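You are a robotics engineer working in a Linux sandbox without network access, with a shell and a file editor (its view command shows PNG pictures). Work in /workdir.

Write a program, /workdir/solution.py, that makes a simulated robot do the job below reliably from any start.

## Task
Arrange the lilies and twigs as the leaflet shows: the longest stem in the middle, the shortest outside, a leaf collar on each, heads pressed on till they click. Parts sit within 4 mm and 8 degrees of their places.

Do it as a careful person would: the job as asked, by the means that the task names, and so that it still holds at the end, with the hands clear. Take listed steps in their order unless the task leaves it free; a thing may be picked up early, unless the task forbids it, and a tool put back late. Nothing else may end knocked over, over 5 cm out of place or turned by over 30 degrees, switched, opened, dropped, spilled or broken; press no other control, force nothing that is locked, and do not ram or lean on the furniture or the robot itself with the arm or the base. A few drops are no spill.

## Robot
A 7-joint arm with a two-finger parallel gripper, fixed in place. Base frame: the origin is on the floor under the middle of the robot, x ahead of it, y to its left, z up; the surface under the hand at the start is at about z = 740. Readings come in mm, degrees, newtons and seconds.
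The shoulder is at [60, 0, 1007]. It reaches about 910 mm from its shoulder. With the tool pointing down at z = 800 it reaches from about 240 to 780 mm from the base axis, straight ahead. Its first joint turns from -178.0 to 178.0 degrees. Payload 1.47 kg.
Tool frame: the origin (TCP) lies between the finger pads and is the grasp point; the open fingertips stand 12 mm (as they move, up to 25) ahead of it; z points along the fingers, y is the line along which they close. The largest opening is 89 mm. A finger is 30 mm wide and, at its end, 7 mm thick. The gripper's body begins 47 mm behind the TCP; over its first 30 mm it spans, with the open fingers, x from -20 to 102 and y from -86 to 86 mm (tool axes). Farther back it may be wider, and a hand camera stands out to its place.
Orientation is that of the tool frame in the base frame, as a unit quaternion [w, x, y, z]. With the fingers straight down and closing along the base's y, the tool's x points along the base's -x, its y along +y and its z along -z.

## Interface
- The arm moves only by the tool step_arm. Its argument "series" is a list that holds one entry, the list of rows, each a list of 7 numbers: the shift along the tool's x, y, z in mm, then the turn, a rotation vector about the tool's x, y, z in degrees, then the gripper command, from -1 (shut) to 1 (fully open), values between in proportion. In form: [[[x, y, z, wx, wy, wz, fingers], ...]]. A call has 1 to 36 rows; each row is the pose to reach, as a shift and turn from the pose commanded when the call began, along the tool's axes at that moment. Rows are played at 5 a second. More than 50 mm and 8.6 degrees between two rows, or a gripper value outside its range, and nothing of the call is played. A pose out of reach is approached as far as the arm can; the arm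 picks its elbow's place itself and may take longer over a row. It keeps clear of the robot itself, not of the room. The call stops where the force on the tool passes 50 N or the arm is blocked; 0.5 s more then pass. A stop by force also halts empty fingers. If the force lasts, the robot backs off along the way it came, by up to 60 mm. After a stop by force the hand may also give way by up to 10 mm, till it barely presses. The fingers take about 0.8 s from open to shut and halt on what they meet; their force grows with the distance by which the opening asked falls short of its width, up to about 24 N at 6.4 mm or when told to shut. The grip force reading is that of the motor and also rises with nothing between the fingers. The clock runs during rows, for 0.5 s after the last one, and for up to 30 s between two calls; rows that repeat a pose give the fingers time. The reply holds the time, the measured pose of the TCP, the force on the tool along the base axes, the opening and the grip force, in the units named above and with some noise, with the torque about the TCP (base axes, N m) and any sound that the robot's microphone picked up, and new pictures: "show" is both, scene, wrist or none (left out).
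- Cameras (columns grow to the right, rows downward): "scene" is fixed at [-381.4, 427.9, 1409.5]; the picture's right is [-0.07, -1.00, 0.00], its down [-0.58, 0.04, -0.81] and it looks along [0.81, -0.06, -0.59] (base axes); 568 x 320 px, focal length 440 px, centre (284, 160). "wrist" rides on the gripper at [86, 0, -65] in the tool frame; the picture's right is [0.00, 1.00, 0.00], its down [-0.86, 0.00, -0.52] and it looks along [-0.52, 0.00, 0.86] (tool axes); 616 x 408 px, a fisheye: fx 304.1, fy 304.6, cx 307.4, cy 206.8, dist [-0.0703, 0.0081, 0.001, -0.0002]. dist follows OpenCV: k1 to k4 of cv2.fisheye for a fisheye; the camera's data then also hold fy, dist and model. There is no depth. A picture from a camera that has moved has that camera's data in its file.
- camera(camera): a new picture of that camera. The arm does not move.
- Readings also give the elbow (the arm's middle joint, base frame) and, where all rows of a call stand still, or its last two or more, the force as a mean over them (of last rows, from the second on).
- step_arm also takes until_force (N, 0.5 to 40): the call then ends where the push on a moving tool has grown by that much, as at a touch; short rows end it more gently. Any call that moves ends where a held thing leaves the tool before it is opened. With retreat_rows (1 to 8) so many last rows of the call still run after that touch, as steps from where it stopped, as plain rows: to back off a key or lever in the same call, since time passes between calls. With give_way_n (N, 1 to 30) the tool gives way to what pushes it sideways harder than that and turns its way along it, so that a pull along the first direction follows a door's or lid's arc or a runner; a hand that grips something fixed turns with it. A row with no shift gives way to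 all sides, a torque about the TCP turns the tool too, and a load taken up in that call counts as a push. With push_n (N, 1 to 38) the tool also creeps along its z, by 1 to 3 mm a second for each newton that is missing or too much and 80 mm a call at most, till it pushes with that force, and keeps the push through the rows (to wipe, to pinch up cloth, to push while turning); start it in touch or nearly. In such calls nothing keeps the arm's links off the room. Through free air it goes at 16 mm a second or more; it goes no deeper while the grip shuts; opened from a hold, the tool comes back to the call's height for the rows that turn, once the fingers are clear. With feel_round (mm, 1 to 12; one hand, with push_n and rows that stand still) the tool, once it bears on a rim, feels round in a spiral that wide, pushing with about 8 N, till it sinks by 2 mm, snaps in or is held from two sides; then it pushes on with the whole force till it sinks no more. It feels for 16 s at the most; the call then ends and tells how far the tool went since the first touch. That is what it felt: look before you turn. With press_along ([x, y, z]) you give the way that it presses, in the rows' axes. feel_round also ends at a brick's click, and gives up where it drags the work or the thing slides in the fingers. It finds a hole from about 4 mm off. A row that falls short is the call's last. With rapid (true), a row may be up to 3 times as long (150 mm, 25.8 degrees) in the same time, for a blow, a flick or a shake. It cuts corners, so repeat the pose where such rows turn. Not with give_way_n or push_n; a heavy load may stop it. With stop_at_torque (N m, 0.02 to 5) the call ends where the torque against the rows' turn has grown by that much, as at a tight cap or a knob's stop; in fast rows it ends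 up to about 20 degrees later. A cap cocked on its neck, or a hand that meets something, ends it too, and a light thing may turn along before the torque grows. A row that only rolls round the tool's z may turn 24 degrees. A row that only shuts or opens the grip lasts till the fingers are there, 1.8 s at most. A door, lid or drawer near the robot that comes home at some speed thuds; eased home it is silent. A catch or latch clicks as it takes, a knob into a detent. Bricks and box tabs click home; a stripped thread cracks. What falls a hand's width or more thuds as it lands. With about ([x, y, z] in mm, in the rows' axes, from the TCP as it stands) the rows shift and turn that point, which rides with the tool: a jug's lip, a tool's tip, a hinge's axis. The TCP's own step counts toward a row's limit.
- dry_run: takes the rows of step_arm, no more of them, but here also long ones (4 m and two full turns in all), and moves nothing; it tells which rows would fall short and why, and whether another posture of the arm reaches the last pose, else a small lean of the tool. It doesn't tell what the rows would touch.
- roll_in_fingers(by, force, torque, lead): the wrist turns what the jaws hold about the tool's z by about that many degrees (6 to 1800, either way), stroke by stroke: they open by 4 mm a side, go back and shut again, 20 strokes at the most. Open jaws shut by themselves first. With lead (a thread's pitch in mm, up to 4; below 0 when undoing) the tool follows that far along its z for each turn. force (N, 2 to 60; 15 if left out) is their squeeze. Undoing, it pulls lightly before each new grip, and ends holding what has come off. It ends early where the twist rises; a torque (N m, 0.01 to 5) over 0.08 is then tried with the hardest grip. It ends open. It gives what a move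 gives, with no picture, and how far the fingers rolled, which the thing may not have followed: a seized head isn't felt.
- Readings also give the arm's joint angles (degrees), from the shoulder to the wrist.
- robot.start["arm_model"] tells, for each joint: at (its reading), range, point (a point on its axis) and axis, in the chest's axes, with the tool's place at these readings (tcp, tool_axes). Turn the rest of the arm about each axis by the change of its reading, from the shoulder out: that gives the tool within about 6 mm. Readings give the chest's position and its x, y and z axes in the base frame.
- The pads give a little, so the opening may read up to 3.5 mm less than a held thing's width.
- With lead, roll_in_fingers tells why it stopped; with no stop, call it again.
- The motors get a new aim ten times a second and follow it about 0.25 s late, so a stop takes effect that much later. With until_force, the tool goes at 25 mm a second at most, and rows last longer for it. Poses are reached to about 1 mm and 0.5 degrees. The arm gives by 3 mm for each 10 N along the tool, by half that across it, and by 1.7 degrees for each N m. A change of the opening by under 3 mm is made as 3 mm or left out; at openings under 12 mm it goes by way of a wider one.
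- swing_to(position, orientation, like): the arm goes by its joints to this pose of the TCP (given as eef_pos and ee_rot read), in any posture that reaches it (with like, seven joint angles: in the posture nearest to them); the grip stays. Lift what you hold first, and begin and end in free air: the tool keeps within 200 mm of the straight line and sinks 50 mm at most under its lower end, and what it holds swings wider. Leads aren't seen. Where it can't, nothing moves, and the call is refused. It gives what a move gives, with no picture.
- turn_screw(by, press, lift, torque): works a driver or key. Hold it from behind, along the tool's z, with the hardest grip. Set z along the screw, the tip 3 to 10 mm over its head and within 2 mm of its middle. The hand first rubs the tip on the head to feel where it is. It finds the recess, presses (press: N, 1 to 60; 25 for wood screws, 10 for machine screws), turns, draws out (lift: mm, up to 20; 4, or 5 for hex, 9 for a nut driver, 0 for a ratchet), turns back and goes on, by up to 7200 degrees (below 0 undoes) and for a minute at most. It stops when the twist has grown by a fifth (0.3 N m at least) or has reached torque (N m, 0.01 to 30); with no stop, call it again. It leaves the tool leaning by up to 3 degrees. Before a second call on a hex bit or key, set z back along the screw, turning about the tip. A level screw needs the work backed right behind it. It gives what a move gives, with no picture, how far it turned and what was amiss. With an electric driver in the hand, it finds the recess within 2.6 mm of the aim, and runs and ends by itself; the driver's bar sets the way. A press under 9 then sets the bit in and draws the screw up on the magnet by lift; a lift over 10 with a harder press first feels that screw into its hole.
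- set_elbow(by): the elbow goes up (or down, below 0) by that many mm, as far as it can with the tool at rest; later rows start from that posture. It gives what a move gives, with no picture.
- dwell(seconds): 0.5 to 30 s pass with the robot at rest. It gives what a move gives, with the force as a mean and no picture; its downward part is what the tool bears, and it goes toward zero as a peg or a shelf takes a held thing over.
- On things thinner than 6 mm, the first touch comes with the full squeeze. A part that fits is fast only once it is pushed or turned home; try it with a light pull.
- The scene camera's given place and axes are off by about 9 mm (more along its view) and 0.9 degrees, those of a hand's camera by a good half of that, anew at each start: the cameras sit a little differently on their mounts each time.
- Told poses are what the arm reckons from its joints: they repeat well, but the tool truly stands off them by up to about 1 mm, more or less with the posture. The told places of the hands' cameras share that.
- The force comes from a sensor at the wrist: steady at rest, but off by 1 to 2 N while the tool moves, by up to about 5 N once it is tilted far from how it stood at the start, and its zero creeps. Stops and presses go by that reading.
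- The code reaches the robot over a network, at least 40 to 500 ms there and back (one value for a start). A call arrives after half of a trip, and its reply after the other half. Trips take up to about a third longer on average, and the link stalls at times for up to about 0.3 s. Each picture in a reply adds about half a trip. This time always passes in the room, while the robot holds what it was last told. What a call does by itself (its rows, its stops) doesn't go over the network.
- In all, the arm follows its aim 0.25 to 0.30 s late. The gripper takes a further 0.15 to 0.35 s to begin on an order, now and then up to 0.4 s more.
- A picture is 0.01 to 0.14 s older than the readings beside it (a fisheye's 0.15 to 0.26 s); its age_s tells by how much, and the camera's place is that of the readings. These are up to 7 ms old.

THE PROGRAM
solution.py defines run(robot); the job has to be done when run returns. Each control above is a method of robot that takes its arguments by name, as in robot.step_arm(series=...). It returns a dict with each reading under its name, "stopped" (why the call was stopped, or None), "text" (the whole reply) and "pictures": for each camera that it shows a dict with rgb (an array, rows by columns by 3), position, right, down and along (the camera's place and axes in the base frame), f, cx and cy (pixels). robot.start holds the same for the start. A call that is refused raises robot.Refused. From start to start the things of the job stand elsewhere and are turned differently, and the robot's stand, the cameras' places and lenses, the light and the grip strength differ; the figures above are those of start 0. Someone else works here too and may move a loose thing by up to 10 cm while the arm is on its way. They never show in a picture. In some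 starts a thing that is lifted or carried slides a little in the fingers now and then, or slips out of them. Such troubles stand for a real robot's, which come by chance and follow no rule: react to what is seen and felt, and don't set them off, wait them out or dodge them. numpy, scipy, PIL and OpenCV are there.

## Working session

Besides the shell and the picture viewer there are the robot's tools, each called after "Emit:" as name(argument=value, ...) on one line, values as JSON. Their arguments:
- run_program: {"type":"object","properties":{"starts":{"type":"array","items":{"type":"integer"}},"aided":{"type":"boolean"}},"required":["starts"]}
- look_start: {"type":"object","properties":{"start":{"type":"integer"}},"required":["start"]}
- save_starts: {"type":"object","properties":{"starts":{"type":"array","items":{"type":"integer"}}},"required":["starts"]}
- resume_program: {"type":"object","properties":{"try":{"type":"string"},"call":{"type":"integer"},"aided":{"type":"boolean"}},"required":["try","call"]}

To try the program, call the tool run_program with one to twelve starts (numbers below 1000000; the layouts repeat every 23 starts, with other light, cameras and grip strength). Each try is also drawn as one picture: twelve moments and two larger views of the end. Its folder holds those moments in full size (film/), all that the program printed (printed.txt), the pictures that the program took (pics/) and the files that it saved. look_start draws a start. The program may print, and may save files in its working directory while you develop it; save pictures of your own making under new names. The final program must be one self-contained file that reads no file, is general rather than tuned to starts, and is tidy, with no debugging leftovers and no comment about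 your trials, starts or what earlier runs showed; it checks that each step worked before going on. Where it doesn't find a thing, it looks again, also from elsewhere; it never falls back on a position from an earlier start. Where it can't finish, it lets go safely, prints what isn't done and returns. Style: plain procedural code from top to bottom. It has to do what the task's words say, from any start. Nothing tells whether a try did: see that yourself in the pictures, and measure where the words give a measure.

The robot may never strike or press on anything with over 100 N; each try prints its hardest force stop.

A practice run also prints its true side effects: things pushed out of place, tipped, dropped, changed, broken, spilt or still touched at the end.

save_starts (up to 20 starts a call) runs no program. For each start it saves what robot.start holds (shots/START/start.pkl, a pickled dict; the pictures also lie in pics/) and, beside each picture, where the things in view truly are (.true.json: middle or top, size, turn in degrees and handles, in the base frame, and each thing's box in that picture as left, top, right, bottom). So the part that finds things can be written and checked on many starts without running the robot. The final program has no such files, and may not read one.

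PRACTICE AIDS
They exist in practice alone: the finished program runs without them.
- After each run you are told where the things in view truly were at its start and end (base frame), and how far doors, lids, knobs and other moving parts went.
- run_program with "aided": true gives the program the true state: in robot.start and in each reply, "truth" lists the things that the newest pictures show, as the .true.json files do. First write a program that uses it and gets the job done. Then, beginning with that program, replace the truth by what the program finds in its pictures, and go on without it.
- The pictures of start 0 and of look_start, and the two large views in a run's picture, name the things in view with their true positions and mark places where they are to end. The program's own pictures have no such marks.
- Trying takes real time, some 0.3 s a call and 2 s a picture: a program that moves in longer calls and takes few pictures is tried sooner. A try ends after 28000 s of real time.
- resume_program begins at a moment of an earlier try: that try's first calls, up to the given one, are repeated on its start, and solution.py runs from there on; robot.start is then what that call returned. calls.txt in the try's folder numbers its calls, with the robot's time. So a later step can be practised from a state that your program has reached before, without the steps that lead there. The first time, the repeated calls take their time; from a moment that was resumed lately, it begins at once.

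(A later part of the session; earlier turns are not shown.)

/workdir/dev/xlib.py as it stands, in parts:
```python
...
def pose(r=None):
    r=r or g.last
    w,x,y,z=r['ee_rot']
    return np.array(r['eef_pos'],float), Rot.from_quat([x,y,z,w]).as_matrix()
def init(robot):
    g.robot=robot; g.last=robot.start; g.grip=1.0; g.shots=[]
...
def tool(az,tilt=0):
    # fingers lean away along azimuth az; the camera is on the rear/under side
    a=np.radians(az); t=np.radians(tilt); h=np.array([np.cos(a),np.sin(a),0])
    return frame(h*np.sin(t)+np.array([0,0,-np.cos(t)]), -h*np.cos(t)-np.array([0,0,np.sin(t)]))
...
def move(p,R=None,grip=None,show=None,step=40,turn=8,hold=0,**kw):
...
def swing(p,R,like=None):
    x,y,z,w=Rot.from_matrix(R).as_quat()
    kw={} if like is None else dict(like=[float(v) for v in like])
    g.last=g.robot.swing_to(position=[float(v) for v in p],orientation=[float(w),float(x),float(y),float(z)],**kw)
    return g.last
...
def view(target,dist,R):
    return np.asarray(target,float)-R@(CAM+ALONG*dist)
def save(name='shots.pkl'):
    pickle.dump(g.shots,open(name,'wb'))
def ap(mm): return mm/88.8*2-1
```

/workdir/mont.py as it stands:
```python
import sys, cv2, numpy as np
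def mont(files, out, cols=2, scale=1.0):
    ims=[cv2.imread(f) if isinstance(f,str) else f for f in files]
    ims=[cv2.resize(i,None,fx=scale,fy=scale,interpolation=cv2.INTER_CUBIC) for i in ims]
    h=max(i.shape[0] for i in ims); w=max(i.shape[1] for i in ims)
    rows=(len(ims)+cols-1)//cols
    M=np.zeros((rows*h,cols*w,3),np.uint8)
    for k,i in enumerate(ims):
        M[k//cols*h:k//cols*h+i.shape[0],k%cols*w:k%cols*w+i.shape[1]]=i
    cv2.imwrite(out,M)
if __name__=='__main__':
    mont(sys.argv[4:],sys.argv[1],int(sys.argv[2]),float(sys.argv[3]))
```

```bash
cd /workdir; ls -R runs/004_start1 | head -80; cat runs/004_start1/calls.txt | cut -c1-200; cut -c1-900 runs/004_start1/printed.txt | sed -n '2,14p;50,200p'
```

```text
runs/004_start1:
calls.txt
film
film.png
pics
printed.txt
shots.pkl
solution.py

runs/004_start1/film:
00_0s.png
01_6s.png
02_6s.png
03_12s.png
04_17s.png
05_24s.png
06_24s.png
07_31s.png
08_36s.png
09_42s.png
10_42s.png
11_43s.png

runs/004_start1/pics:
000_scene.json
000_scene.png
000_wrist.json
000_wrist.png
001_wrist.json
001_wrist.png
002_wrist.json
002_wrist.png
003_wrist.json
003_wrist.png
005_wrist.json
005_wrist.png
006_wrist.json
006_wrist.png
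007_wrist.json
007_wrist.png
008_wrist.json
008_wrist.png
010_wrist.json
010_wrist.png
011_wrist.json
011_wrist.png
012_wrist.json
012_wrist.png
014_wrist.json
014_wrist.png
016_wrist.json
016_wrist.png
018_wrist.json
018_wrist.png
019_wrist.json
019_wrist.png
020_wrist.json
020_wrist.png
021_wrist.json
021_wrist.png
023_wrist.json
023_wrist.png
026_wrist.json
026_wrist.png
027_scene.json
027_scene.png
027_wrist.json
027_wrist.png
1 2.3 s step_arm
2 4.0 s step_arm
3 5.7 s step_arm
4 7.3 s step_arm
5 7.6 s camera
6 10.0 s step_arm
7 11.9 s step_arm
8 13.5 s step_arm
9 15.6 s step_arm
10 17.4 s step_arm
11 19.3 s step_arm
12 20.9 s step_arm
13 23.7 s step_arm
14 25.1 s step_arm
15 27.0 s step_arm
16 28.3 s step_arm
17 30.5 s step_arm
18 32.8 s step_arm
19 35.6 s step_arm
20 40.2 s step_arm
21 42.0 s step_arm
22 42.4 s dry_run
23 42.6 s dry_run
t: 2.3
eef_pos: [640.0, -199.8, 1010.7]
ee_rot: [0.088, 0.001, 0.996, -0.003]
force: [-0.1, -0.1, -0.1]
torque: [0.02, -0.02, 0.0]
finger_gap: 88.7
grasp_force: 0.1
joint angles: [-30.5, 19.8, 12.7, 87.3, -1.5, 63.6, 161.8]
elbow: [193.1, -65.2, 1265.0]
joints allow a turn about the tool's z of: [10.0, -360.0]
chest position: [-0.1, 0.0, 1006.9]
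chest axes: [[1.0, 0.0, 0.0], [0.0, 1.0, 0.0], [0.0, 0.0, 1.0]]
t: 4.0
dict_keys(['stopped', 'text', 'taken', 'truth', 'pictures']) taken
t: 30.5
eef_pos: [575.5, -353.7, 820.6]
ee_rot: [0.0, -0.001, 1.0, 0.002]
force: [0.2, 0.0, -0.1]
mean force: [0.14, 0.01, -0.18]
torque: [0.01, 0.04, -0.01]
finger_gap: 0.0
grasp_force: 22.0
joint angles: [-14.3, 42.3, -26.8, 85.6, 21.3, 57.4, 133.1]
elbow: [278.9, -80.1, 1191.9]
joints allow a turn about the tool's z of: [50.0, -340.0]
chest position: [-0.1, 0.0, 1006.9]
chest axes: [[1.0, 0.0, 0.0], [0.0, 1.0, 0.0], [0.0, 0.0, 1.0]]
t: 32.8
eef_pos: [574.7, -354.2, 820.5]
ee_rot: [0.0, -0.001, 1.0, 0.002]
force: [0.1, -0.1, -0.2]
mean force: [0.19, -0.08, -0.12]
torque: [0.01, 0.02, 0.0]
finger_gap: 44.9
grasp_force: 0.1
joint angles: [-14.4, 42.2, -26.8, 85.6, 21.3, 57.4, 133.0]
elbow: [278.0, -81.1, 1192.0]
joints allow a turn about the tool's z of: [50.0, -340.0]
chest position: [-0.1, 0.0, 1006.9]
chest axes: [[1.0, 0.0, 0.0], [0.0, 1.0, 0.0], [0.0, 0.0, 1.0]]
[{'name': 'wooden flower stand', 'centre': [460.0, -107.0, 773.0], 'size': [330.0, 105.0, 67.0], 'yaw': -89.0, 'tilt': 0, 'foot_top_z': [740.0, 807.0]}, {'name': 'short green stem', 'centre': [300.0, 230.0, 796.0], 'size': [11.0, 11.0, 100.0], 'yaw': -80.0, 'tilt': 0, 'foot_top_z': [746.0, 846.0]}, {'name': 'green leaf collar', 'centre': [430.0, -566.0, 755.0], 'size': [84.0, 15.0, 31.0], 'yaw': 149.0, 'tilt': 0, 'foot_top_z': [740.0, 771.0]}, {'name': 'medium green stem', 'centre': [359.0, 240.0, 808.0], 'size': [11.0, 11.0, 125.0], 'yaw': -80.0, 'tilt': 0, 'foot_top_z': [746.0, 871.0]}, {'name': 'green leaf collar', 'centre': [282.0, -425.0, 767.0], 'size': [84.0, 15.0, 31.0], 'yaw': 116.0, 'tilt': 0, 'foot_top_z': [752.0, 783.0]}, {'name': 'long green stem', 'centre': [369.0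, 181.0, 821.0], 'size': [11.0, 11.0, 150.0], 'yaw': -80.0, 'tilt': 0, 'foot_top_z': [746.0, 896.0]}, {'name': '
{'stopped': None, 'text': 'would fall short: row 1 (row 1: joint 7 at its end (1 is at the shoulder); short by 211.0 mm and 0.0 degrees; no clear posture reaches the last pose from here)', 'would fall short': 'row 1 (row 1: joint 7 at its end (1 is at the shoulder); short by 211.0 mm and 0.0 degrees; no clear posture reaches the last pose from here)', 'truth': [{'name': 'wooden flower stand', 'centre': [460.0, -107.0, 773.0], 'size': [330.0, 105.0, 67.0], 'yaw': -89.0, 'tilt': 0, 'foot_top_z': [740.0, 807.0]}, {'name': 'short green stem', 'centre': [300.0, 230.0, 796.0], 'size': [11.0, 11.0, 100.0], 'yaw': -80.0, 'tilt': 0, 'foot_top_z': [746.0, 846.0]}, {'name': 'green leaf collar', 'centre': [430.0, -566.0, 755.0], 'size': [84.0, 15.0, 31.0], 'yaw': 149.0, 'tilt': 0, 'foot_top_z': [740.0, 771.0]}, {'name': 'medium green stem', 'centre': [359.0, 240.0, 808.0], 'size': [11.0, 11.0, 125.0
{'stopped': None, 'text': 'would fall short: row 2 (row 2: joint 2, 7 at its end (1 is at the shoulder); short by 1.0 mm and 141.0 degrees; another posture of the arm reaches the last pose)', 'would fall short': 'row 2 (row 2: joint 2, 7 at its end (1 is at the shoulder); short by 1.0 mm and 141.0 degrees; another posture of the arm reaches the last pose)', 'truth': [{'name': 'wooden flower stand', 'centre': [460.0, -107.0, 773.0], 'size': [330.0, 105.0, 67.0], 'yaw': -89.0, 'tilt': 0, 'foot_top_z': [740.0, 807.0]}, {'name': 'short green stem', 'centre': [300.0, 230.0, 796.0], 'size': [11.0, 11.0, 100.0], 'yaw': -80.0, 'tilt': 0, 'foot_top_z': [746.0, 846.0]}, {'name': 'green leaf collar', 'centre': [430.0, -566.0, 755.0], 'size': [84.0, 15.0, 31.0], 'yaw': 149.0, 'tilt': 0, 'foot_top_z':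 [740.0, 771.0]}, {'name': 'medium green stem', 'centre': [359.0, 240.0, 808.0], 'size': [11.0, 11.0,
```

```bash
cd /workdir; P=runs/004_start1/pics; python3 - <<'E'
import cv2
from mont import mont
P='runs/004_start1/pics/'
mont([cv2.imread(P+f'{k:03d}_wrist.png')[::-1,::-1] for k in (1,2,3,5)],'v/a.png',2,1.5)
mont([P+f'{k:03d}_wrist.png' for k in (8,10,12,16,18,19)],'v/b.png',2,1.5)
E
```

```text
(no output)
```

View /workdir/v/a.png

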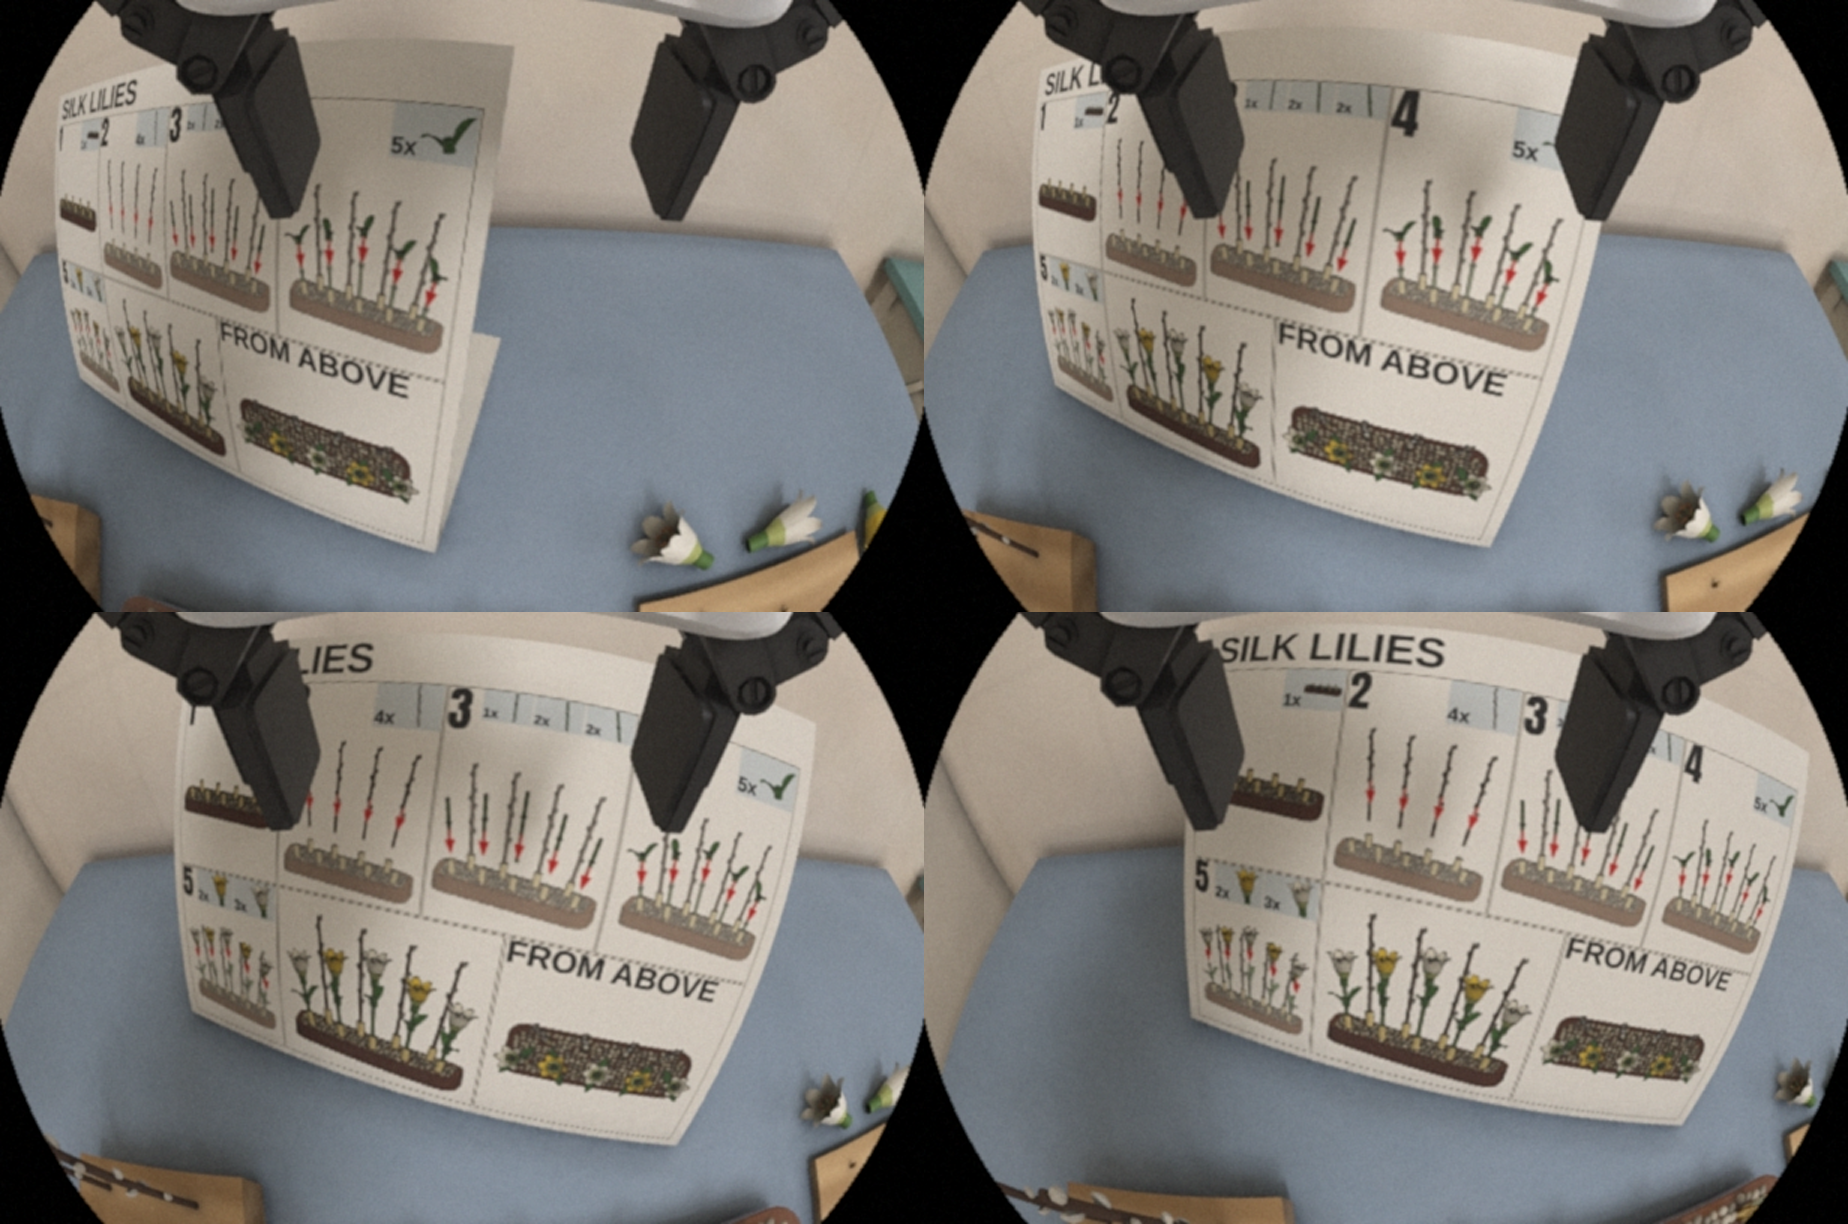

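View /workdir/v/b.png

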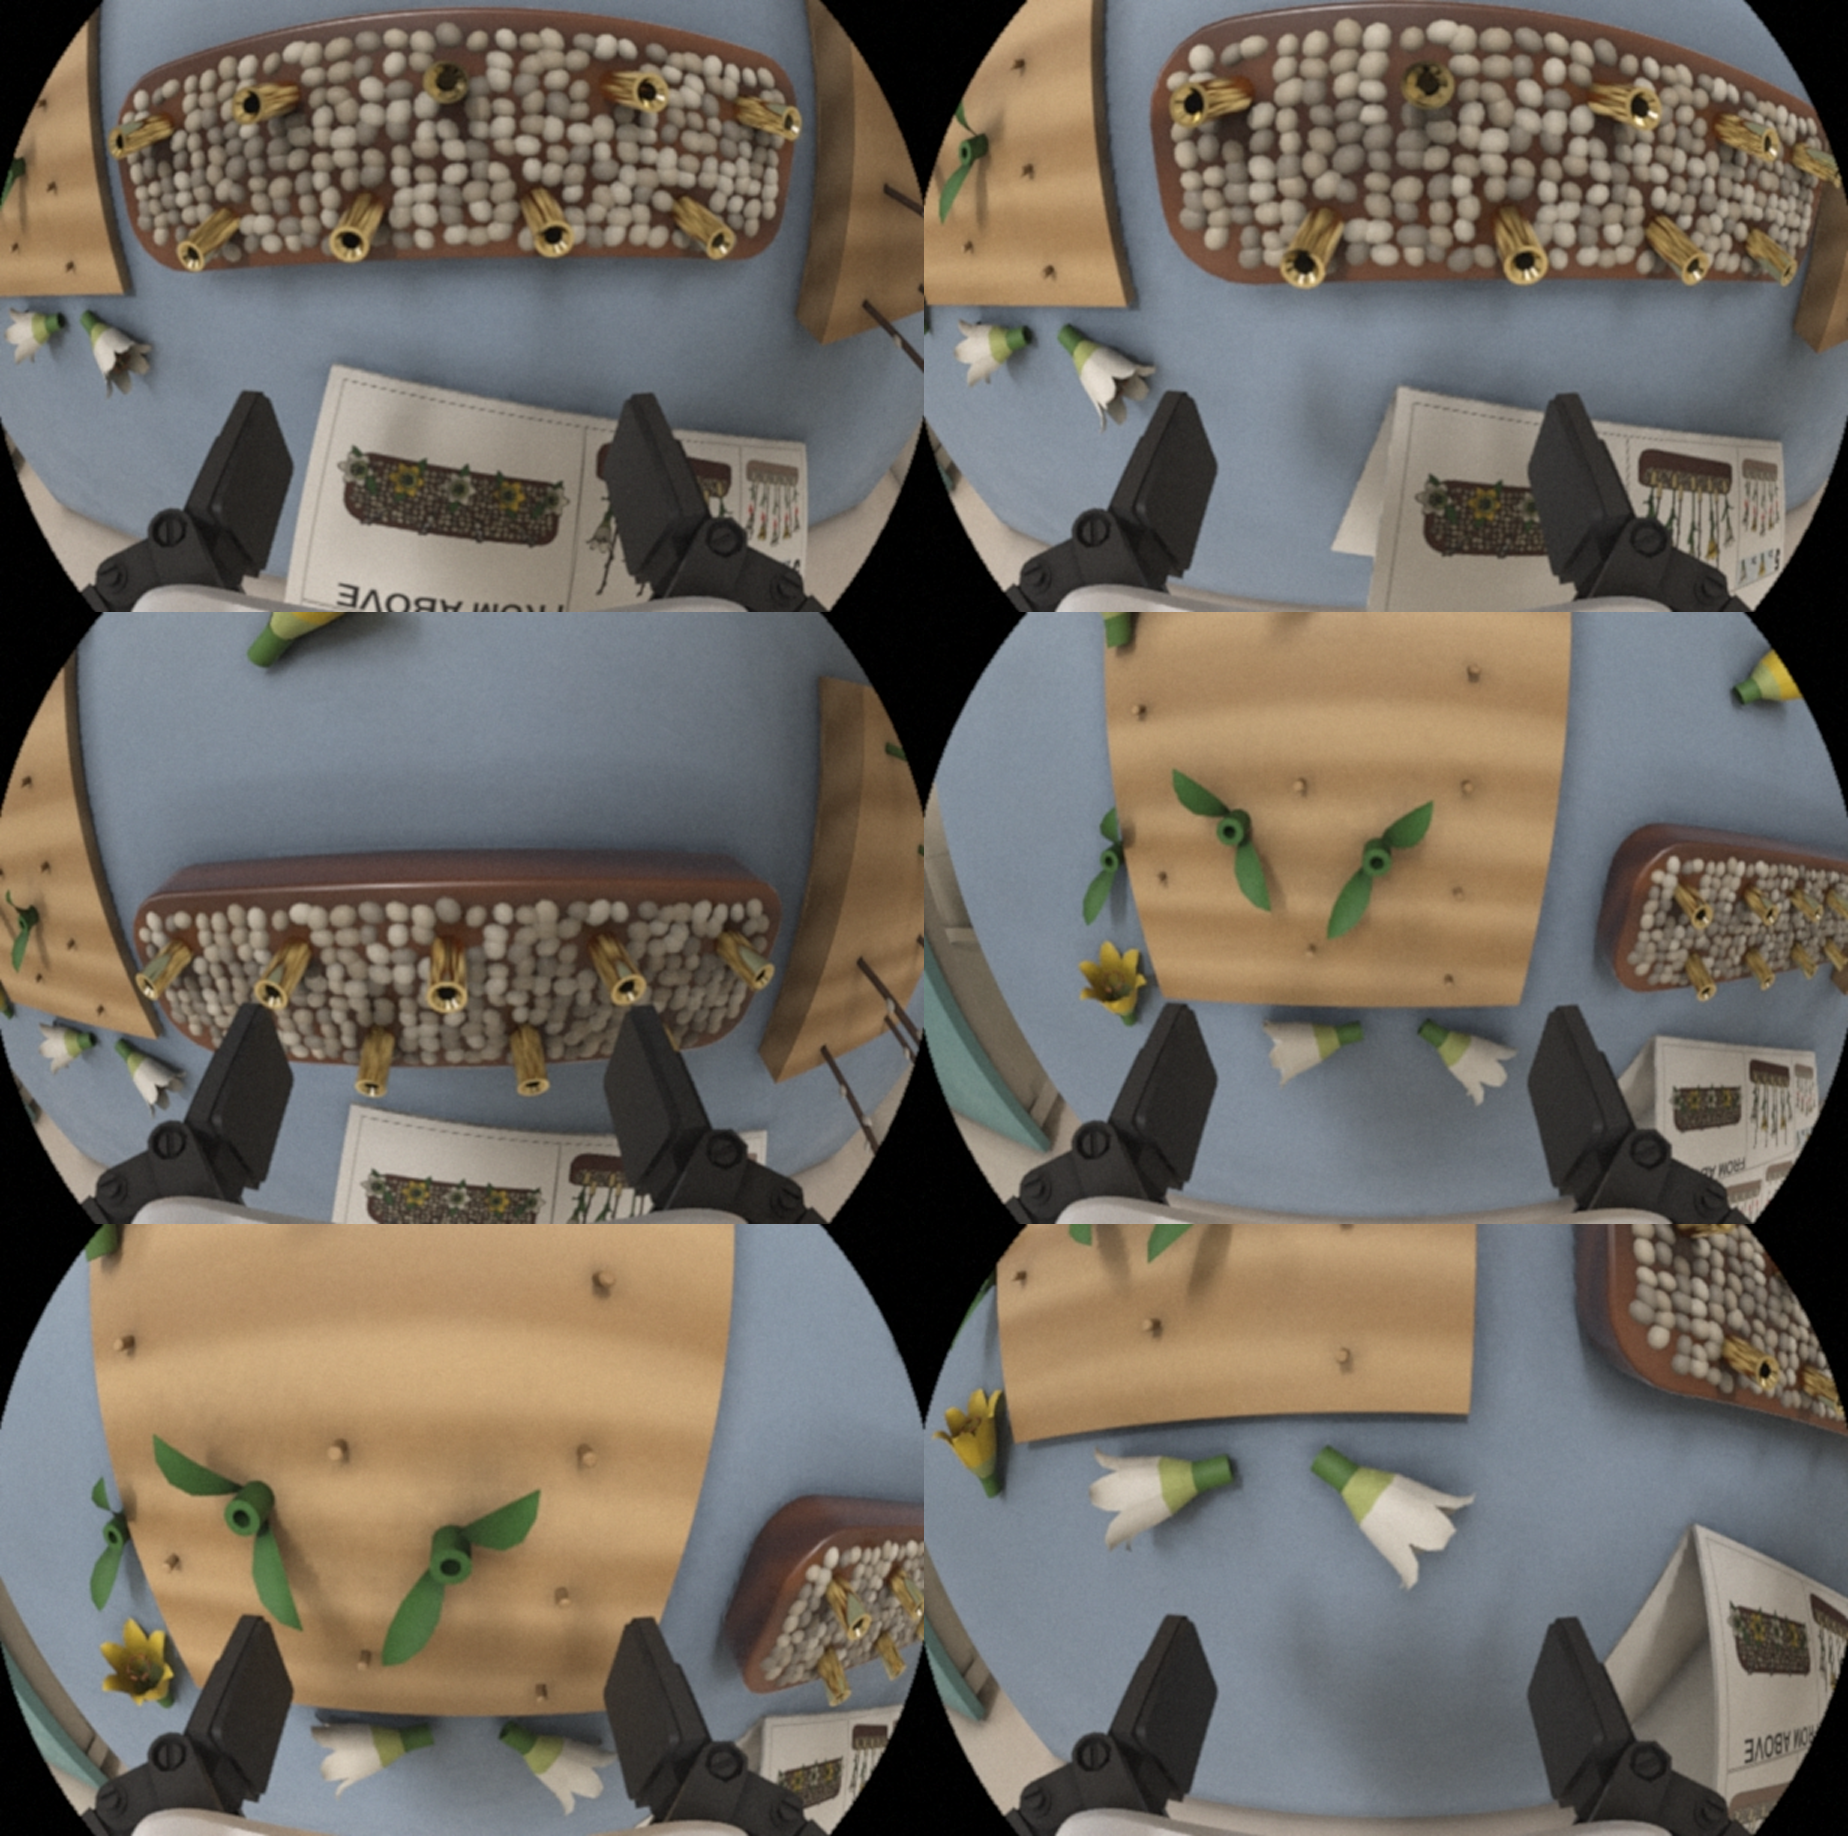

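```bash
cd /workdir; cat > dev/cam.py <<'E'
import numpy as np, cv2, pickle, json
from scipy.spatial.transform import Rotation as Rot
np.set_printoptions(precision=2, suppress=True, linewidth=170)
def camR(pic):
    M=np.column_stack([pic['right'],pic['down'],pic['along']]); u,_,v=np.linalg.svd(M); return u@v
def proj_c(pic,X):
    X=np.asarray(X,float)
    if 'dist' not in pic: return np.stack([pic['f']*X[...,0]/X[...,2]+pic['cx'],pic['f']*X[...,1]/X[...,2]+pic['cy']],-1)
    r=np.hypot(X[...,0],X[...,1])+1e-12; t=np.arctan2(r,X[...,2]); k=pic['dist']; t2=t*t
    d=t*(1+t2*(k[0]+t2*(k[1]+t2*(k[2]+t2*k[3]))))/r
    return np.stack([pic['f']*X[...,0]*d+pic['cx'],pic['fy']*X[...,1]*d+pic['cy']],-1)
def ray_c(pic,uv):
    uv=np.asarray(uv,float)
    x=(uv[...,0]-pic['cx'])/pic['f']; y=(uv[...,1]-pic['cy'])/pic.get('fy',pic['f'])
    if 'dist' not in pic:
        v=np.stack([x,y,np.ones_like(x)],-1); return v/np.linalg.norm(v,axis=-1,keepdims=True)
    d=np.hypot(x,y)+1e-12; t=d.copy(); k=pic['dist']
    for _ in range(12):
        t2=t*t; t=d/(1+t2*(k[0]+t2*(k[1]+t2*(k[2]+t2*k[3]))))
    return np.stack([x/d*np.sin(t),y/d*np.sin(t),np.cos(t)],-1)
def campose(pic,cal=None):
    R=camR(pic); p=np.array(pic['position'],float)
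    if cal is not None: p=p+R@cal[:3]; R=R@Rot.from_rotvec(cal[3:6],degrees=True).as_matrix()
    return p,R
def proj(pic,X,cal=None):
    p,R=campose(pic,cal); return proj_c(pic,(np.asarray(X,float)-p)@R)
def ortho(pic,o,ex,ey,w,h,s=2,cal=None):
    a,b=np.meshgrid((np.arange(int(w*s))+.5)/s-w/2,(np.arange(int(h*s))+.5)/s-h/2)
    X=np.asarray(o,float)+a[...,None]*np.asarray(ex,float)+b[...,None]*np.asarray(ey,float)
    uv=proj(pic,X,cal).astype(np.float32)
    return cv2.remap(np.ascontiguousarray(pic['rgb'][...,::-1]),uv[...,0],uv[...,1],cv2.INTER_CUBIC)
def truth(s):
    T={}
    for c in ['scene','wrist']:
        for x in json.load(open(f'/workdir/shots/{s}/pics/000_{c}.true.json'))['things']: T[(x['name'],tuple(x['centre']))]=x
    return list(T.values())
def start(s): return pickle.load(open(f'/workdir/shots/{s}/start.pkl','rb'))
E
cat > /tmp/t.py <<'E'
import sys; sys.path[:0]=['/workdir/dev','/workdir']
from cam import *; from mont import mont
ims=[]
for s in range(23):
    st=start(s); x=[t for t in truth(s) if 'stand' in t['name']][0]
    a=np.radians(x['yaw']); ex=np.array([np.cos(a),np.sin(a),0]); ey=np.array([np.sin(a),-np.cos(a),0])
    im=ortho(st['pictures']['wrist'],[*x['centre'][:2],800],ex,ey,380,170,1.1)
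    cv2.putText(im,str(s),(3,18),0,.7,(0,0,255),2); ims.append(im)
mont(ims,'v/a.png',4,1)
E
python3 /tmp/t.py
```

```text
(no output)
```

View /workdir/v/a.png

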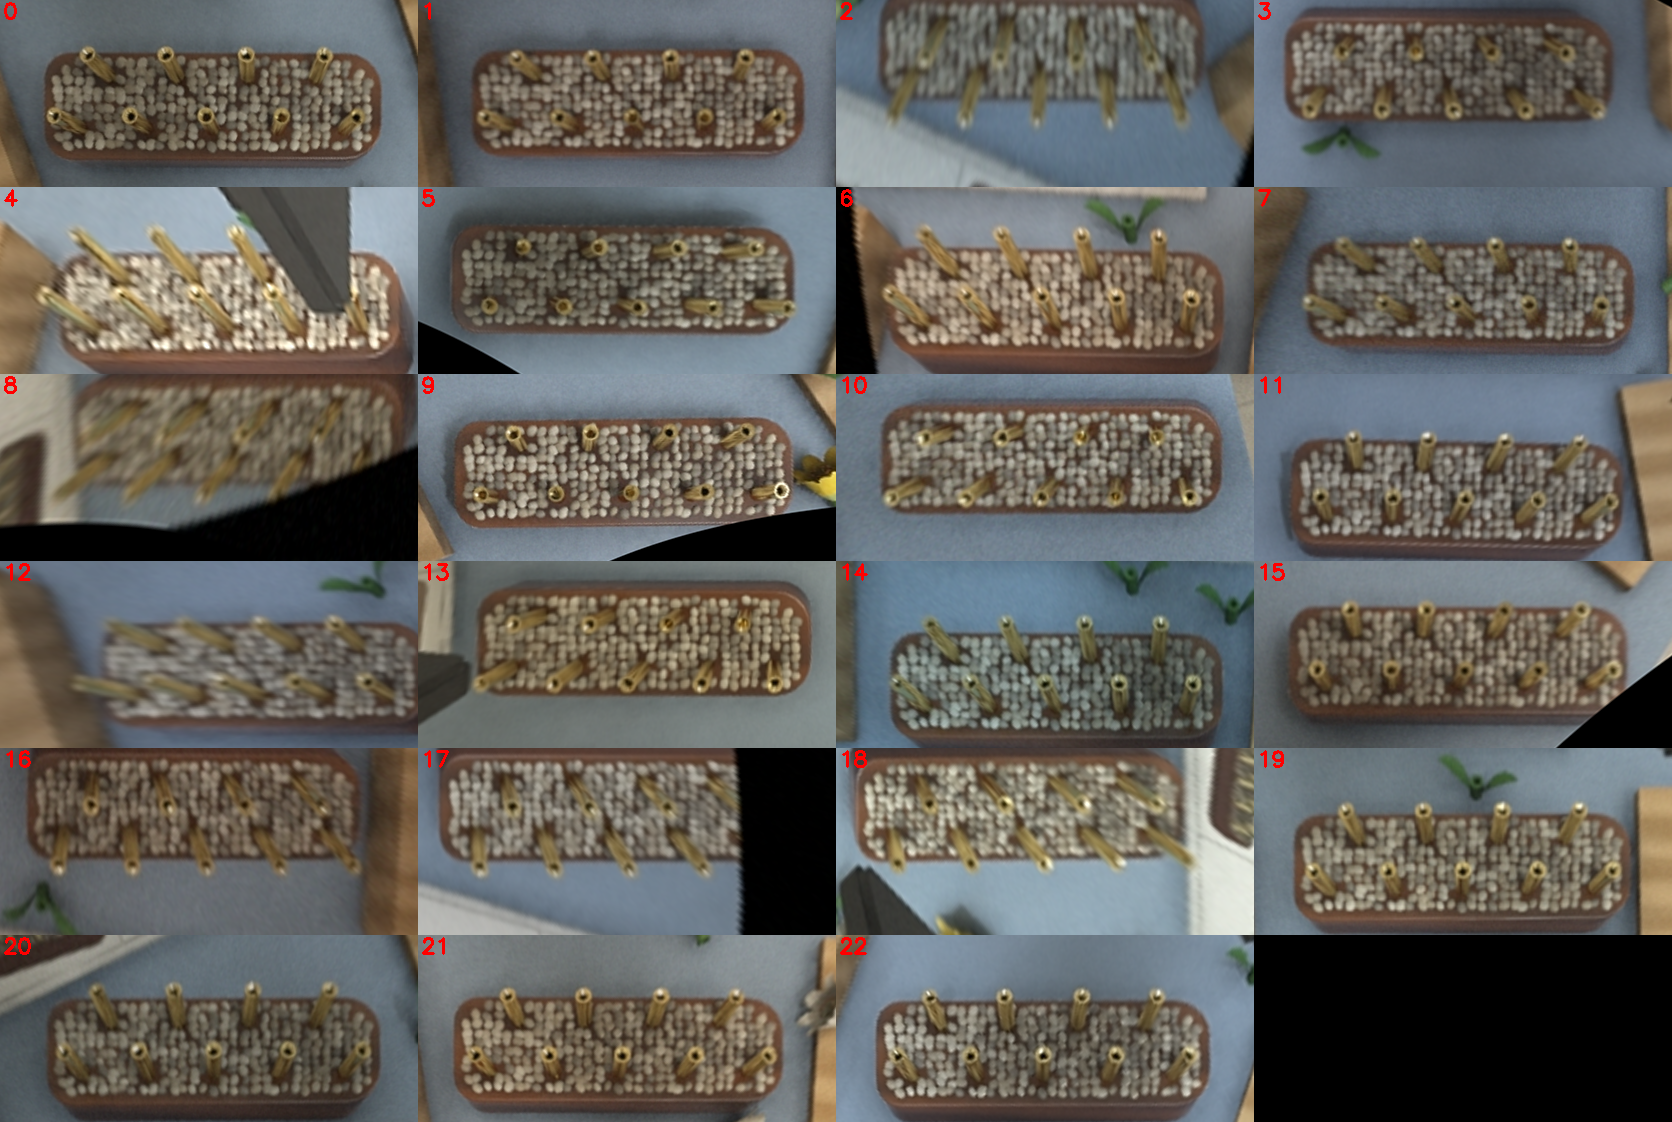

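```bash
cd /workdir; cat > dev/kin.py <<'E'
import numpy as np
from scipy.spatial.transform import Rotation as Rot
ARM={}
def set_arm(start):
    m=start['arm_model']; c=np.array(start['chest position'],float)
    ARM.update(at=np.array(m['at']),rng=np.array(m['range']),pt=np.array(m['point'])+c,ax=np.array(m['axis'])/np.linalg.norm(m['axis'],axis=1)[:,None],
       tcp=np.array(m['tcp'])+c,R=Rot.from_matrix(np.array(m['tool_axes']).T).as_matrix())
    K=np.zeros((7,3,3))
    for i,(x,y,z) in enumerate(ARM['ax']): K[i]=[[0,-z,y],[z,0,-x],[-y,x,0]]
    ARM['K']=K; ARM['KK']=K@K
def fk(q):
    q=np.atleast_2d(q); n=len(q); a=np.radians(q-ARM['at'])
    R=np.broadcast_to(np.eye(3),(n,3,3)); t=np.zeros((n,3)); pts=[];axs=[]
    for i in range(7):
        p=R@ARM['pt'][i]+t; pts.append(p); axs.append(R@ARM['ax'][i])
        R=R@(np.eye(3)+np.sin(a[:,i,None,None])*ARM['K'][i]+(1-np.cos(a[:,i,None,None]))*ARM['KK'][i])
        t=p-R@ARM['pt'][i]
    return R@ARM['tcp']+t,R@ARM['R'],np.stack(pts,1),np.stack(axs,1)
def ik(P,Rs,q,iters=40,margin=6):
    q=np.array(q,float); lo,hi=ARM['rng'][:,0]+margin,ARM['rng'][:,1]-margin
    for it in range(iters+1):
        p,R,pts,axs=fk(q)
        e=np.concatenate([P-p,200*Rot.from_matrix(Rs@R.transpose(0,2,1)).as_rotvec()],1)
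        if it==iters: break
        J=np.concatenate([np.cross(axs,p[:,None]-pts),200*axs],2)
        for _ in range(2):
            d=(J@np.linalg.solve(J.transpose(0,2,1)@J+100*np.eye(6),e[...,None]))[...,0]
            J=J*~(((q<=lo)&(d<0))|((q>=hi)&(d>0)))[...,None]
        d=np.degrees(d); d*=np.minimum(1,25/(np.abs(d).max(1)+1e-9))[:,None]
        q=np.clip(q+d,lo,hi)
    return q,np.linalg.norm(e,axis=1)
E
cat > /tmp/t.py <<'E'
import sys; sys.path[:0]=['/workdir/dev','/workdir']
from cam import *; from kin import *
S=pickle.load(open('/workdir/runs/004_start1/shots.pkl','rb'))
set_arm(start(1))
for s in S:
    p,R,pts,ax=fk(s['joint angles']); pic=s['pictures']['wrist']
    w,x,y,z=s['ee_rot']; Rt=Rot.from_quat([x,y,z,w]).as_matrix()
    print(p[0]-s['eef_pos'],Rot.from_matrix(R[0].T@Rt).as_rotvec(degrees=True),(pic['position']-s['eef_pos'])@Rt,Rot.from_matrix(Rt.T@camR(pic)).as_rotvec(degrees=True),pic['age_s'],np.array(s['joint angles']))
print(Rt.T@camR(pic))
E
python3 /tmp/t.py
cat > dev/ba.py <<'E'
import sys; sys.path[:0]=['/workdir/dev','/workdir']
from cam import *
from scipy.optimize import least_squares
def feats(pic):
    g=cv2.cvtColor(pic['rgb'],cv2.COLOR_RGB2GRAY)
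    m=np.full(g.shape,255,np.uint8); v,u=np.mgrid[:g.shape[0],:g.shape[1]]
    m[np.hypot(u-pic['cx'],v-pic['cy'])>295]=0
    k,d=cv2.SIFT_create(contrastThreshold=0.02,enable_precise_upscale=True).detectAndCompute(g,m)
    return np.array([x.pt for x in k]),d
def epi(pics,M,cal):
    out=[]
    P=[campose(p,cal) for p in pics]
    for i,j,a,b in M:
        ra=a@P[i][1].T; rb=b@P[j][1].T; t=P[j][0]-P[i][0]
        na=np.cross(t,ra); nb=np.cross(t,rb)
        out.append((na*rb).sum(1)/np.sqrt((na**2).sum(1)+(nb**2).sum(1))*304)
    return out
def calibrate(pics,verbose=True):
    F=[feats(p) for p in pics]; M=[]; bf=cv2.BFMatcher()
    for i in range(len(pics)):
        for j in range(i):
            if np.linalg.norm(pics[i]['position']-pics[j]['position'])<20: continue
            m=[x for x,y in bf.knnMatch(F[i][1],F[j][1],k=2) if x.distance<.7*y.distance]
            if len(m)<8: continue
            ua=F[i][0][[x.queryIdx for x in m]]; ub=F[j][0][[x.trainIdx for x in m]]
            k=np.linalg.norm(ua-ub,axis=1)>5
            a=ray_c(pics[i],ua[k]); b=ray_c(pics[j],ub[k])
            e=epi(pics,[(i,j,a,b)],None)[0]; k=np.abs(e)<10
            if k.sum()>=8: M.append((i,j,a[k],b[k]))
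    cal=np.zeros(6)
    for sc in (3,1,.3):
        r=least_squares(lambda c:np.concatenate(epi(pics,M,c)+[c/np.array([50,50,50,5,5,5])]),cal,loss='cauchy',f_scale=sc); cal=r.x
    e=np.concatenate(epi(pics,M,cal))
    if verbose: print(len(M),len(e),'cal',cal,'mad',np.median(np.abs(e)),'sd',.3*np.sqrt(np.diag(np.linalg.inv(r.jac.T@r.jac))))
    return cal,M
if __name__=='__main__':
    S=pickle.load(open(sys.argv[1],'rb')); pics=[s['pictures']['wrist'] for s in S if 'wrist' in s['pictures']]
    cal,M=calibrate(pics); np.save(sys.argv[1].replace('shots.pkl','cal.npy'),cal)
    calibrate(pics[::2]); calibrate(pics[1::2])
E
python3 dev/ba.py runs/004_start1/shots.pkl
```

```text
[ 0.1  -0.16  0.63] [-0.02  0.07 -0.03] [ 86.56   0.18 -63.77] [-24.48 -24.34  87.63] 0.238 [-30.5  19.8  12.7  87.3  -1.5  63.6 161.8]
[ 0.06 -0.35 -0.68] [ 0.    0.   -0.01] [ 86.41   0.12 -63.44] [-24.5  -24.39  87.57] 0.247 [-24.2  14.9  14.4  94.5  -1.7  61.3 170. ]
[-0.24  0.56 -0.07] [ 0.    0.04 -0.02] [ 86.77   0.38 -63.71] [-24.47 -24.47  87.62] 0.243 [ 10.4  12.8 -13.9  97.    4.1  60.6 175.3]
[-0.48  0.55 -0.7 ] [ 0.01 -0.09  0.  ] [ 86.84   0.47 -63.92] [-24.47 -24.35  87.65] 0.246 [ 50.4  19.2 -51.4  96.2  16.4  62.2 175.3]
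[-0.48  0.55 -0.7 ] [ 0.01 -0.09  0.  ] [ 86.84   0.47 -63.92] [-24.45 -24.32  87.7 ] 0.246 [ 50.4  19.2 -51.4  96.2  16.4  62.2 175.3]
[-0.37  0.78 -0.47] [ 0.01 -0.08  0.05] [ 86.3    0.56 -63.9 ] [-24.47 -24.39  87.56] 0.26 [ 46.7  -2.1 -59.  111.1  -1.8  70.1 168.4]
[-0.46  0.09 -0.08] [ 0.02 -0.06  0.03] [ 86.4    0.35 -63.8 ] [-24.43 -24.35  87.54] 0.252 [ 44.1  12.7 -59.2 123.8  14.3  50.6 156.4]
[0.03 0.36 0.18] [-0.01 -0.    0.07] [ 86.4    0.46 -64.  ] [-24.46 -24.35  87.55] 0.248 [ 29.2  21.9 -55.1 118.5  23.3  51.  141. ]
[-0.49 -0.69 -0.43] [ 0.02  0.01 -0.04] [ 86.48  -0.06 -63.78] [-24.53 -24.38  87.54] 0.235 [ 51.5  12.2 -56.3 127.4  13.6  46.9 166.4]
[0.2  0.02 0.06] [-0.06  0.04  0.11] [ 86.35   0.03 -63.95] [-24.47 -24.42  87.54] 0.244 [ 36.7 -14.  -53.7 145.1 -15.9  44.2 175.1]
[-0.23  0.11 -0.22] [ 0.01  0.06 -0.07] [ 86.79   0.43 -63.78] [-24.49 -24.44  87.67] 0.23 [  6.3 -30.9 -33.9 167.6 -20.5  16.8 171.3]
[-0.63 -0.33  0.07] [-0.01  0.03 -0.07] [ 86.56   0.31 -64.25] [-24.46 -24.48  87.56] 0.233 [-18.6  23.3 -33.5 102.3  14.8  59.2 122.5]
[0.05 0.14 0.08] [-0.02  0.02 -0.06] [ 86.58  -0.01 -63.67] [-24.41 -24.41  87.59] 0.229 [-20.2  29.6 -30.7 107.1  19.8  48.5 118.7]
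[ 0.12  0.14 -0.12] [-0.04  0.08  0.12] [ 86.69   0.12 -63.59] [-24.53 -24.41  87.49] 0.258 [-13.6  39.6 -28.1  83.6  19.4  61.7 134.9]
[-0.12  0.75 -0.7 ] [ 0.07 -0.06  0.05] [ 86.37   0.37 -63.97] [-24.49 -24.39  87.57] 0.253 [-14.3  42.2 -26.8  86.   21.3  56.9 133. ]
[-0.2   0.71 -0.62] [ 0.01 -0.08  0.07] [ 86.2    0.63 -63.9 ] [-24.44 -24.39  87.57] 0.24 [-14.3  42.3 -26.8  85.6  21.3  57.4 133.1]
[0.3  0.23 0.5 ] [-0.01  0.02  0.07] [ 86.4    0.23 -63.9 ] [-24.45 -24.38  87.56] 0.26 [-14.4  42.2 -26.8  85.6  21.3  57.4 133. ]
[ 0.15 -0.21 -0.09] [-0.01 -0.02  0.  ] [ 86.31   0.4  -63.81] [-24.5  -24.32  87.51] 0.238 [-76.7 -74.5  52.6 115.1  57.  114.5 155.8]
[-0.05  0.19 -0.37] [-0.03  0.01  0.04] [ 86.48   0.4  -63.88] [-24.46 -24.42  87.54] 0.247 [-62.2 -91.2  55.4 138.2  63.6 113.6 154.2]
[[ 0.   -0.86 -0.52]
 [ 1.    0.    0.  ]
 [-0.   -0.52  0.86]]
91 7319 cal [-23.5    2.54  -3.63   0.3    0.2   -0.34] mad 0.5028634173500801 sd [3.65 0.4  0.23 0.01 0.01 0.01]
20 1566 cal [ 2.56  9.44 -7.07  0.35  0.1  -0.42] mad 0.4221366590860288 sd [7.12 0.85 0.58 0.04 0.03 0.01]
22 1306 cal [11.15  1.06 -7.45  0.55 -0.01 -0.44] mad 0.3058361218377482 sd [5.86 1.27 0.55 0.02 0.02 0.01]
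```

```bash
cd /workdir; cat >> dev/xlib.py <<'E'
def best_q(p,R,near=None):
    az=np.degrees(np.arctan2(p[1],p[0])); seeds=[]
    for q3 in (0,-40,40):
        for q5,q6 in ((0,70),(90,70),(-90,70),(0,-20),(170,40),(-170,40)):
            for q7 in (-120,0,120): seeds.append([az-q3*.7,10,q3,90,q5,q6,q7])
    seeds.append(g.last['joint angles'])
    n=len(seeds); q,e=ik(np.tile(p,(n,1)),np.tile(R,(n,1,1)),seeds)
    c=np.abs(q[:,2])+np.abs(q[:,0]-az)+.5*np.abs(q[:,4])+.2*np.abs(q-g.last['joint angles']).sum(1)+3*np.maximum(0,np.abs(q[:,6])-150)+1e4*(e>.5)
    k=c.argmin()
    return q[k] if e[k]<.5 else None
def goto(p,R,show=True,up=None):
    p=np.asarray(p,float)
    if up:
        p0,R0=pose()
        if p0[2]<up: move([p0[0],p0[1],up],R0)
        goto([p[0],p[1],max(up,p[2])],R,False)
        move(p,R,hold=3,show='wrist' if show else None); return
    q=best_q(p,R)
    if q is None: print('no ik',p); return
    try: swing(p,R,q)
    except g.robot.Refused as e: print('refused',e); return
    print('goto',p,'want',q,'got',np.array(g.last['joint angles']),'t',g.last['t'],g.last['stopped'])
    if show: move(p,R,hold=2,show='wrist')
def things(r,name): return [t for t in r['truth'] if name in t['name']]
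E
cat > dev/e2.py <<'E'
def run(robot):
    init(robot); set_arm(robot.start)
    c=np.array([364,-133,795.])
    for az in (60,120,180,240,300):
        R=tool(az,0); goto(view(c,300,R),R)
    for az in (110,200,290):
        R=tool(az,-25); goto(view(c,220,R),R)
    a=np.radians(-69); ex=np.array([np.cos(a),np.sin(a),0]); ey=np.array([-np.sin(a),np.cos(a),0])
    for d in (-130,-65,0,65,130):
        R=tool(201,0); goto(c+ex*d-ey*30+[0,0,60],R)
    for d in (-100,0,100):
        R=tool(201,25); goto(c+ex*d+ey*50+[0,0,45],R)
    R=tool(111,30); goto(c+ex*170+[0,0,50],R,up=950)
    R=tool(291,30); goto(c-ex*170+[0,0,50],R,up=950)
    # rack
    r=np.array([395,204,850.])
    R=tool(90,35); goto(view(r+[-40,-30,-20],200,R),R,up=1050)
    R=tool(90,35); goto(view(r+[20,-30,-20],220,R),R)
    R=tool(90,35); goto(view(r+[120,-60,20],230,R),R)
    R=tool(110,35); goto(view(r+[120,-60,20],230,R),R)
    R=tool(160,0); goto(view(r+[60,-20,0],330,R),R,up=1050)
    # collar and head
    for t,azs in (([599,-147,755.],(113,203,293)),([590,-335,756.],(122,212,302))):
        for az in azs:
            R=tool(az,0); goto(view(t,150,R),R,up=900)
            R=tool(az,30); goto(view(t,150,R)+[0,0,0],R)
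            print(g.last['truth'])
    for gr in (40,20,13,6,0):
        move(pose()[0]+[0,0,0],grip=ap(gr),hold=8,show='both'); print(gr,g.last['finger_gap'])
    save()
E
cat dev/kin.py dev/xlib.py dev/e2.py > solution.py
```

```text
(no output)
```

Emit:
run_program(starts=[5], aided=true)

```text
start 5: the program ran to its end; ended at 173 s after 82 calls; force stops 0; side effects: none; picture: runs/005_start5/film.png
truly, at the start (base frame, mm): wooden flower stand middle [364.0, -133.0, 773.0], turned -69.0 degrees; short green stem middle [356.0, 280.0, 796.0], turned -108.0 degrees; green leaf collar middle [445.0, -648.0, 755.0], turned -84.0 degrees; medium green stem middle [413.0, 262.0, 808.0], turned -108.0 degrees; green leaf collar middle [569.0, -228.0, 755.0], turned 89.0 degrees; long green stem middle [395.0, 204.0, 821.0], turned -108.0 degrees; green leaf collar middle [298.0, -465.0, 755.0], turned 41.0 degrees; medium green stem middle [319.0, 165.0, 808.0], turned -108.0 degrees; green leaf collar middle [644.0, -493.0, 755.0], turned -22.0 degrees; short green stem middle [337.0, 223.0, 796.0], turned -108.0 degrees; green leaf collar middle [599.0, -147.0, 755.0], turned 23.0 degrees; brown willow twig middle [480.0, 223.0, 852.0], turned -108.0 degrees; brown willow twig middle [453.0, 137.0, 852.0], turned -108.0 degrees; brown willow twig middle [556.0, 199.0, 852.0], turned -108.0 degrees; brown willow twig middle [529.0, 113.0, 852.0], turned -108.0 degrees; white lily head middle [590.0, -335.0, 756.0], turned -58.0 degrees
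truly, at the end (base frame, mm): wooden flower stand middle [364.0, -133.0, 773.0], turned -69.0 degrees; green leaf collar middle [445.0, -648.0, 755.0], turned -84.0 degrees; green leaf collar middle [569.0, -228.0, 755.0], turned 89.0 degrees; long green stem middle [395.0, 204.0, 821.0], turned -108.0 degrees; green leaf collar middle [298.0, -465.0, 755.0], turned 41.0 degrees; green leaf collar middle [644.0, -493.0, 755.0], turned -22.0 degrees; green leaf collar middle [599.0, -147.0, 755.0], turned 23.0 degrees; brown willow twig middle [480.0, 223.0, 852.0], turned -108.0 degrees; brown willow twig middle [453.0, 137.0, 852.0], turned -108.0 degrees; brown willow twig middle [556.0, 199.0, 852.0], turned -108.0 degrees; brown willow twig middle [529.0, 113.0, 852.0], turned -108.0 degrees; white lily head middle [591.0, -335.0, 755.0], turned -59.0 degrees; yellow lily head middle [382.0, -436.0, 767.0], turned 53.0 degrees; white lily head middle [517.0, -629.0, 760.0], turned 165.0 degrees; yellow lily head middle [354.0, -620.0, 761.0], turned 30.0 degrees; white lily head middle [556.0, -497.0, 783.0], turned -90.0 degrees
6.21 -154.65] got [ -34.3   36.1    2.4   77.5   -1.7   66.7 -153.6] t 149.8 None
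goto [ 577.02 -314.23  814.92] want [ -31.34   26.65   -0.32  116.24  -52.99   15.98 -104.79] got [ -31.    26.6   -0.8  116.4  -53.    15.6 -104.6] t 154.1 None
[{'name': 'wooden flower stand', 'centre': [364.0, -133.0, 773.0], 'size': [330.0, 105.0, 67.0], 'yaw': -69.0, 'tilt': 0, 'foot_top_z': [740.0, 807.0]}, {'name': 'green leaf collar', 'centre': [445.0, -648.0, 755.0], 'size': [84.0, 15.0, 31.0], 'yaw': -84.0, 'tilt': 0, 'foot_top_z': [740.0, 771.0]}, {'name': 'green leaf collar', 'centre': [569.0, -228.0, 755.0], 'size': [84.0, 15.0, 31.0], 'yaw': 89.0, 'tilt': 0, 'foot_top_z': [740.0, 771.0]}, {'name': 'long green stem', 'centre': [395.0, 204.0, 821.0], 'size': [11.0, 11.0, 150.0], 'yaw': -108.0, 'tilt': 0, 'foot_top_z': [746.0, 896.0]}, {'name': 'green leaf collar', 'centre': [644.0, -493.0, 755.0], 'size': [84.0, 15.0, 31.0], 'yaw': -22.0, 'tilt': 0, 'foot_top_z': [740.0, 771.0]}, {'name': 'brown willow twig', 'centre': [480.0, 223.0, 852.0], 'size': [18.0, 18.0, 213.0], 'yaw': -108.0, 'tilt': 1, 'foot_top_z': [746.0, 959.0]}, {'name': 'brown willow twig', 'centre': [453.0, 137.0, 852.0], 'size': [18.0, 18.0, 213.0], 'yaw': -108.0, 'tilt': 1, 'foot_top_z': [746.0, 959.0]}, {'name': 'brown willow twig', 'centre': [556.0, 199.0, 852.0], 'size': [18.0, 18.0, 213.0], 'yaw': -108.0, 'tilt': 1, 'foot_top_z': [746.0, 959.0]}, {'name': 'white lily head', 'centre': [590.0, -335.0, 756.0], 'size': [56.0, 50.0, 63.0], 'yaw': -58.0, 'tilt': 73, 'foot_top_z': [712.0, 800.0]}, {'name': 'yellow lily head', 'centre': [382.0, -436.0, 767.0], 'size': [56.0, 50.0, 63.0], 'yaw': 53.0, 'tilt': 74, 'foot_top_z': [734.0, 801.0]}, {'name': 'white lily head', 'centre': [517.0, -629.0, 760.0], 'size': [56.0, 50.0, 63.0], 'yaw': 165.0, 'tilt': 63, 'foot_top_z': [723.0, 798.0]}, {'name':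 'yellow lily head', 'centre': [354.0, -620.0, 761.0], 'size': [56.0, 50.0, 63.0], 'yaw': 30.0, 'tilt': 84, 'foot_top_z': [721.0, 801.0]}, {'name': 'white lily head', 'centre': [556.0, -497.0, 783.0], 'size': [56.0, 50.0, 63.0], 'yaw': -90.0, 'tilt': 0, 'foot_top_z': [752.0, 815.0]}, {'name': 'flower peg board', 'centre': [461.0, -488.0, 750.0], 'size': [240.0, 280.0, 21.0], 'yaw': -90.0, 'tilt': 0, 'foot_top_z': [740.0, 761.0]}, {'name': 'lily leaflet', 'centre': [796.0, -187.0, 873.0], 'size': [420.0, 193.0, 265.0], 'yaw': -96.0, 'tilt': 0, 'foot_top_z': [740.0, 1005.0]}]
40 40.3
20 20.3
13 13.1
6 6.4
0 0.0
```

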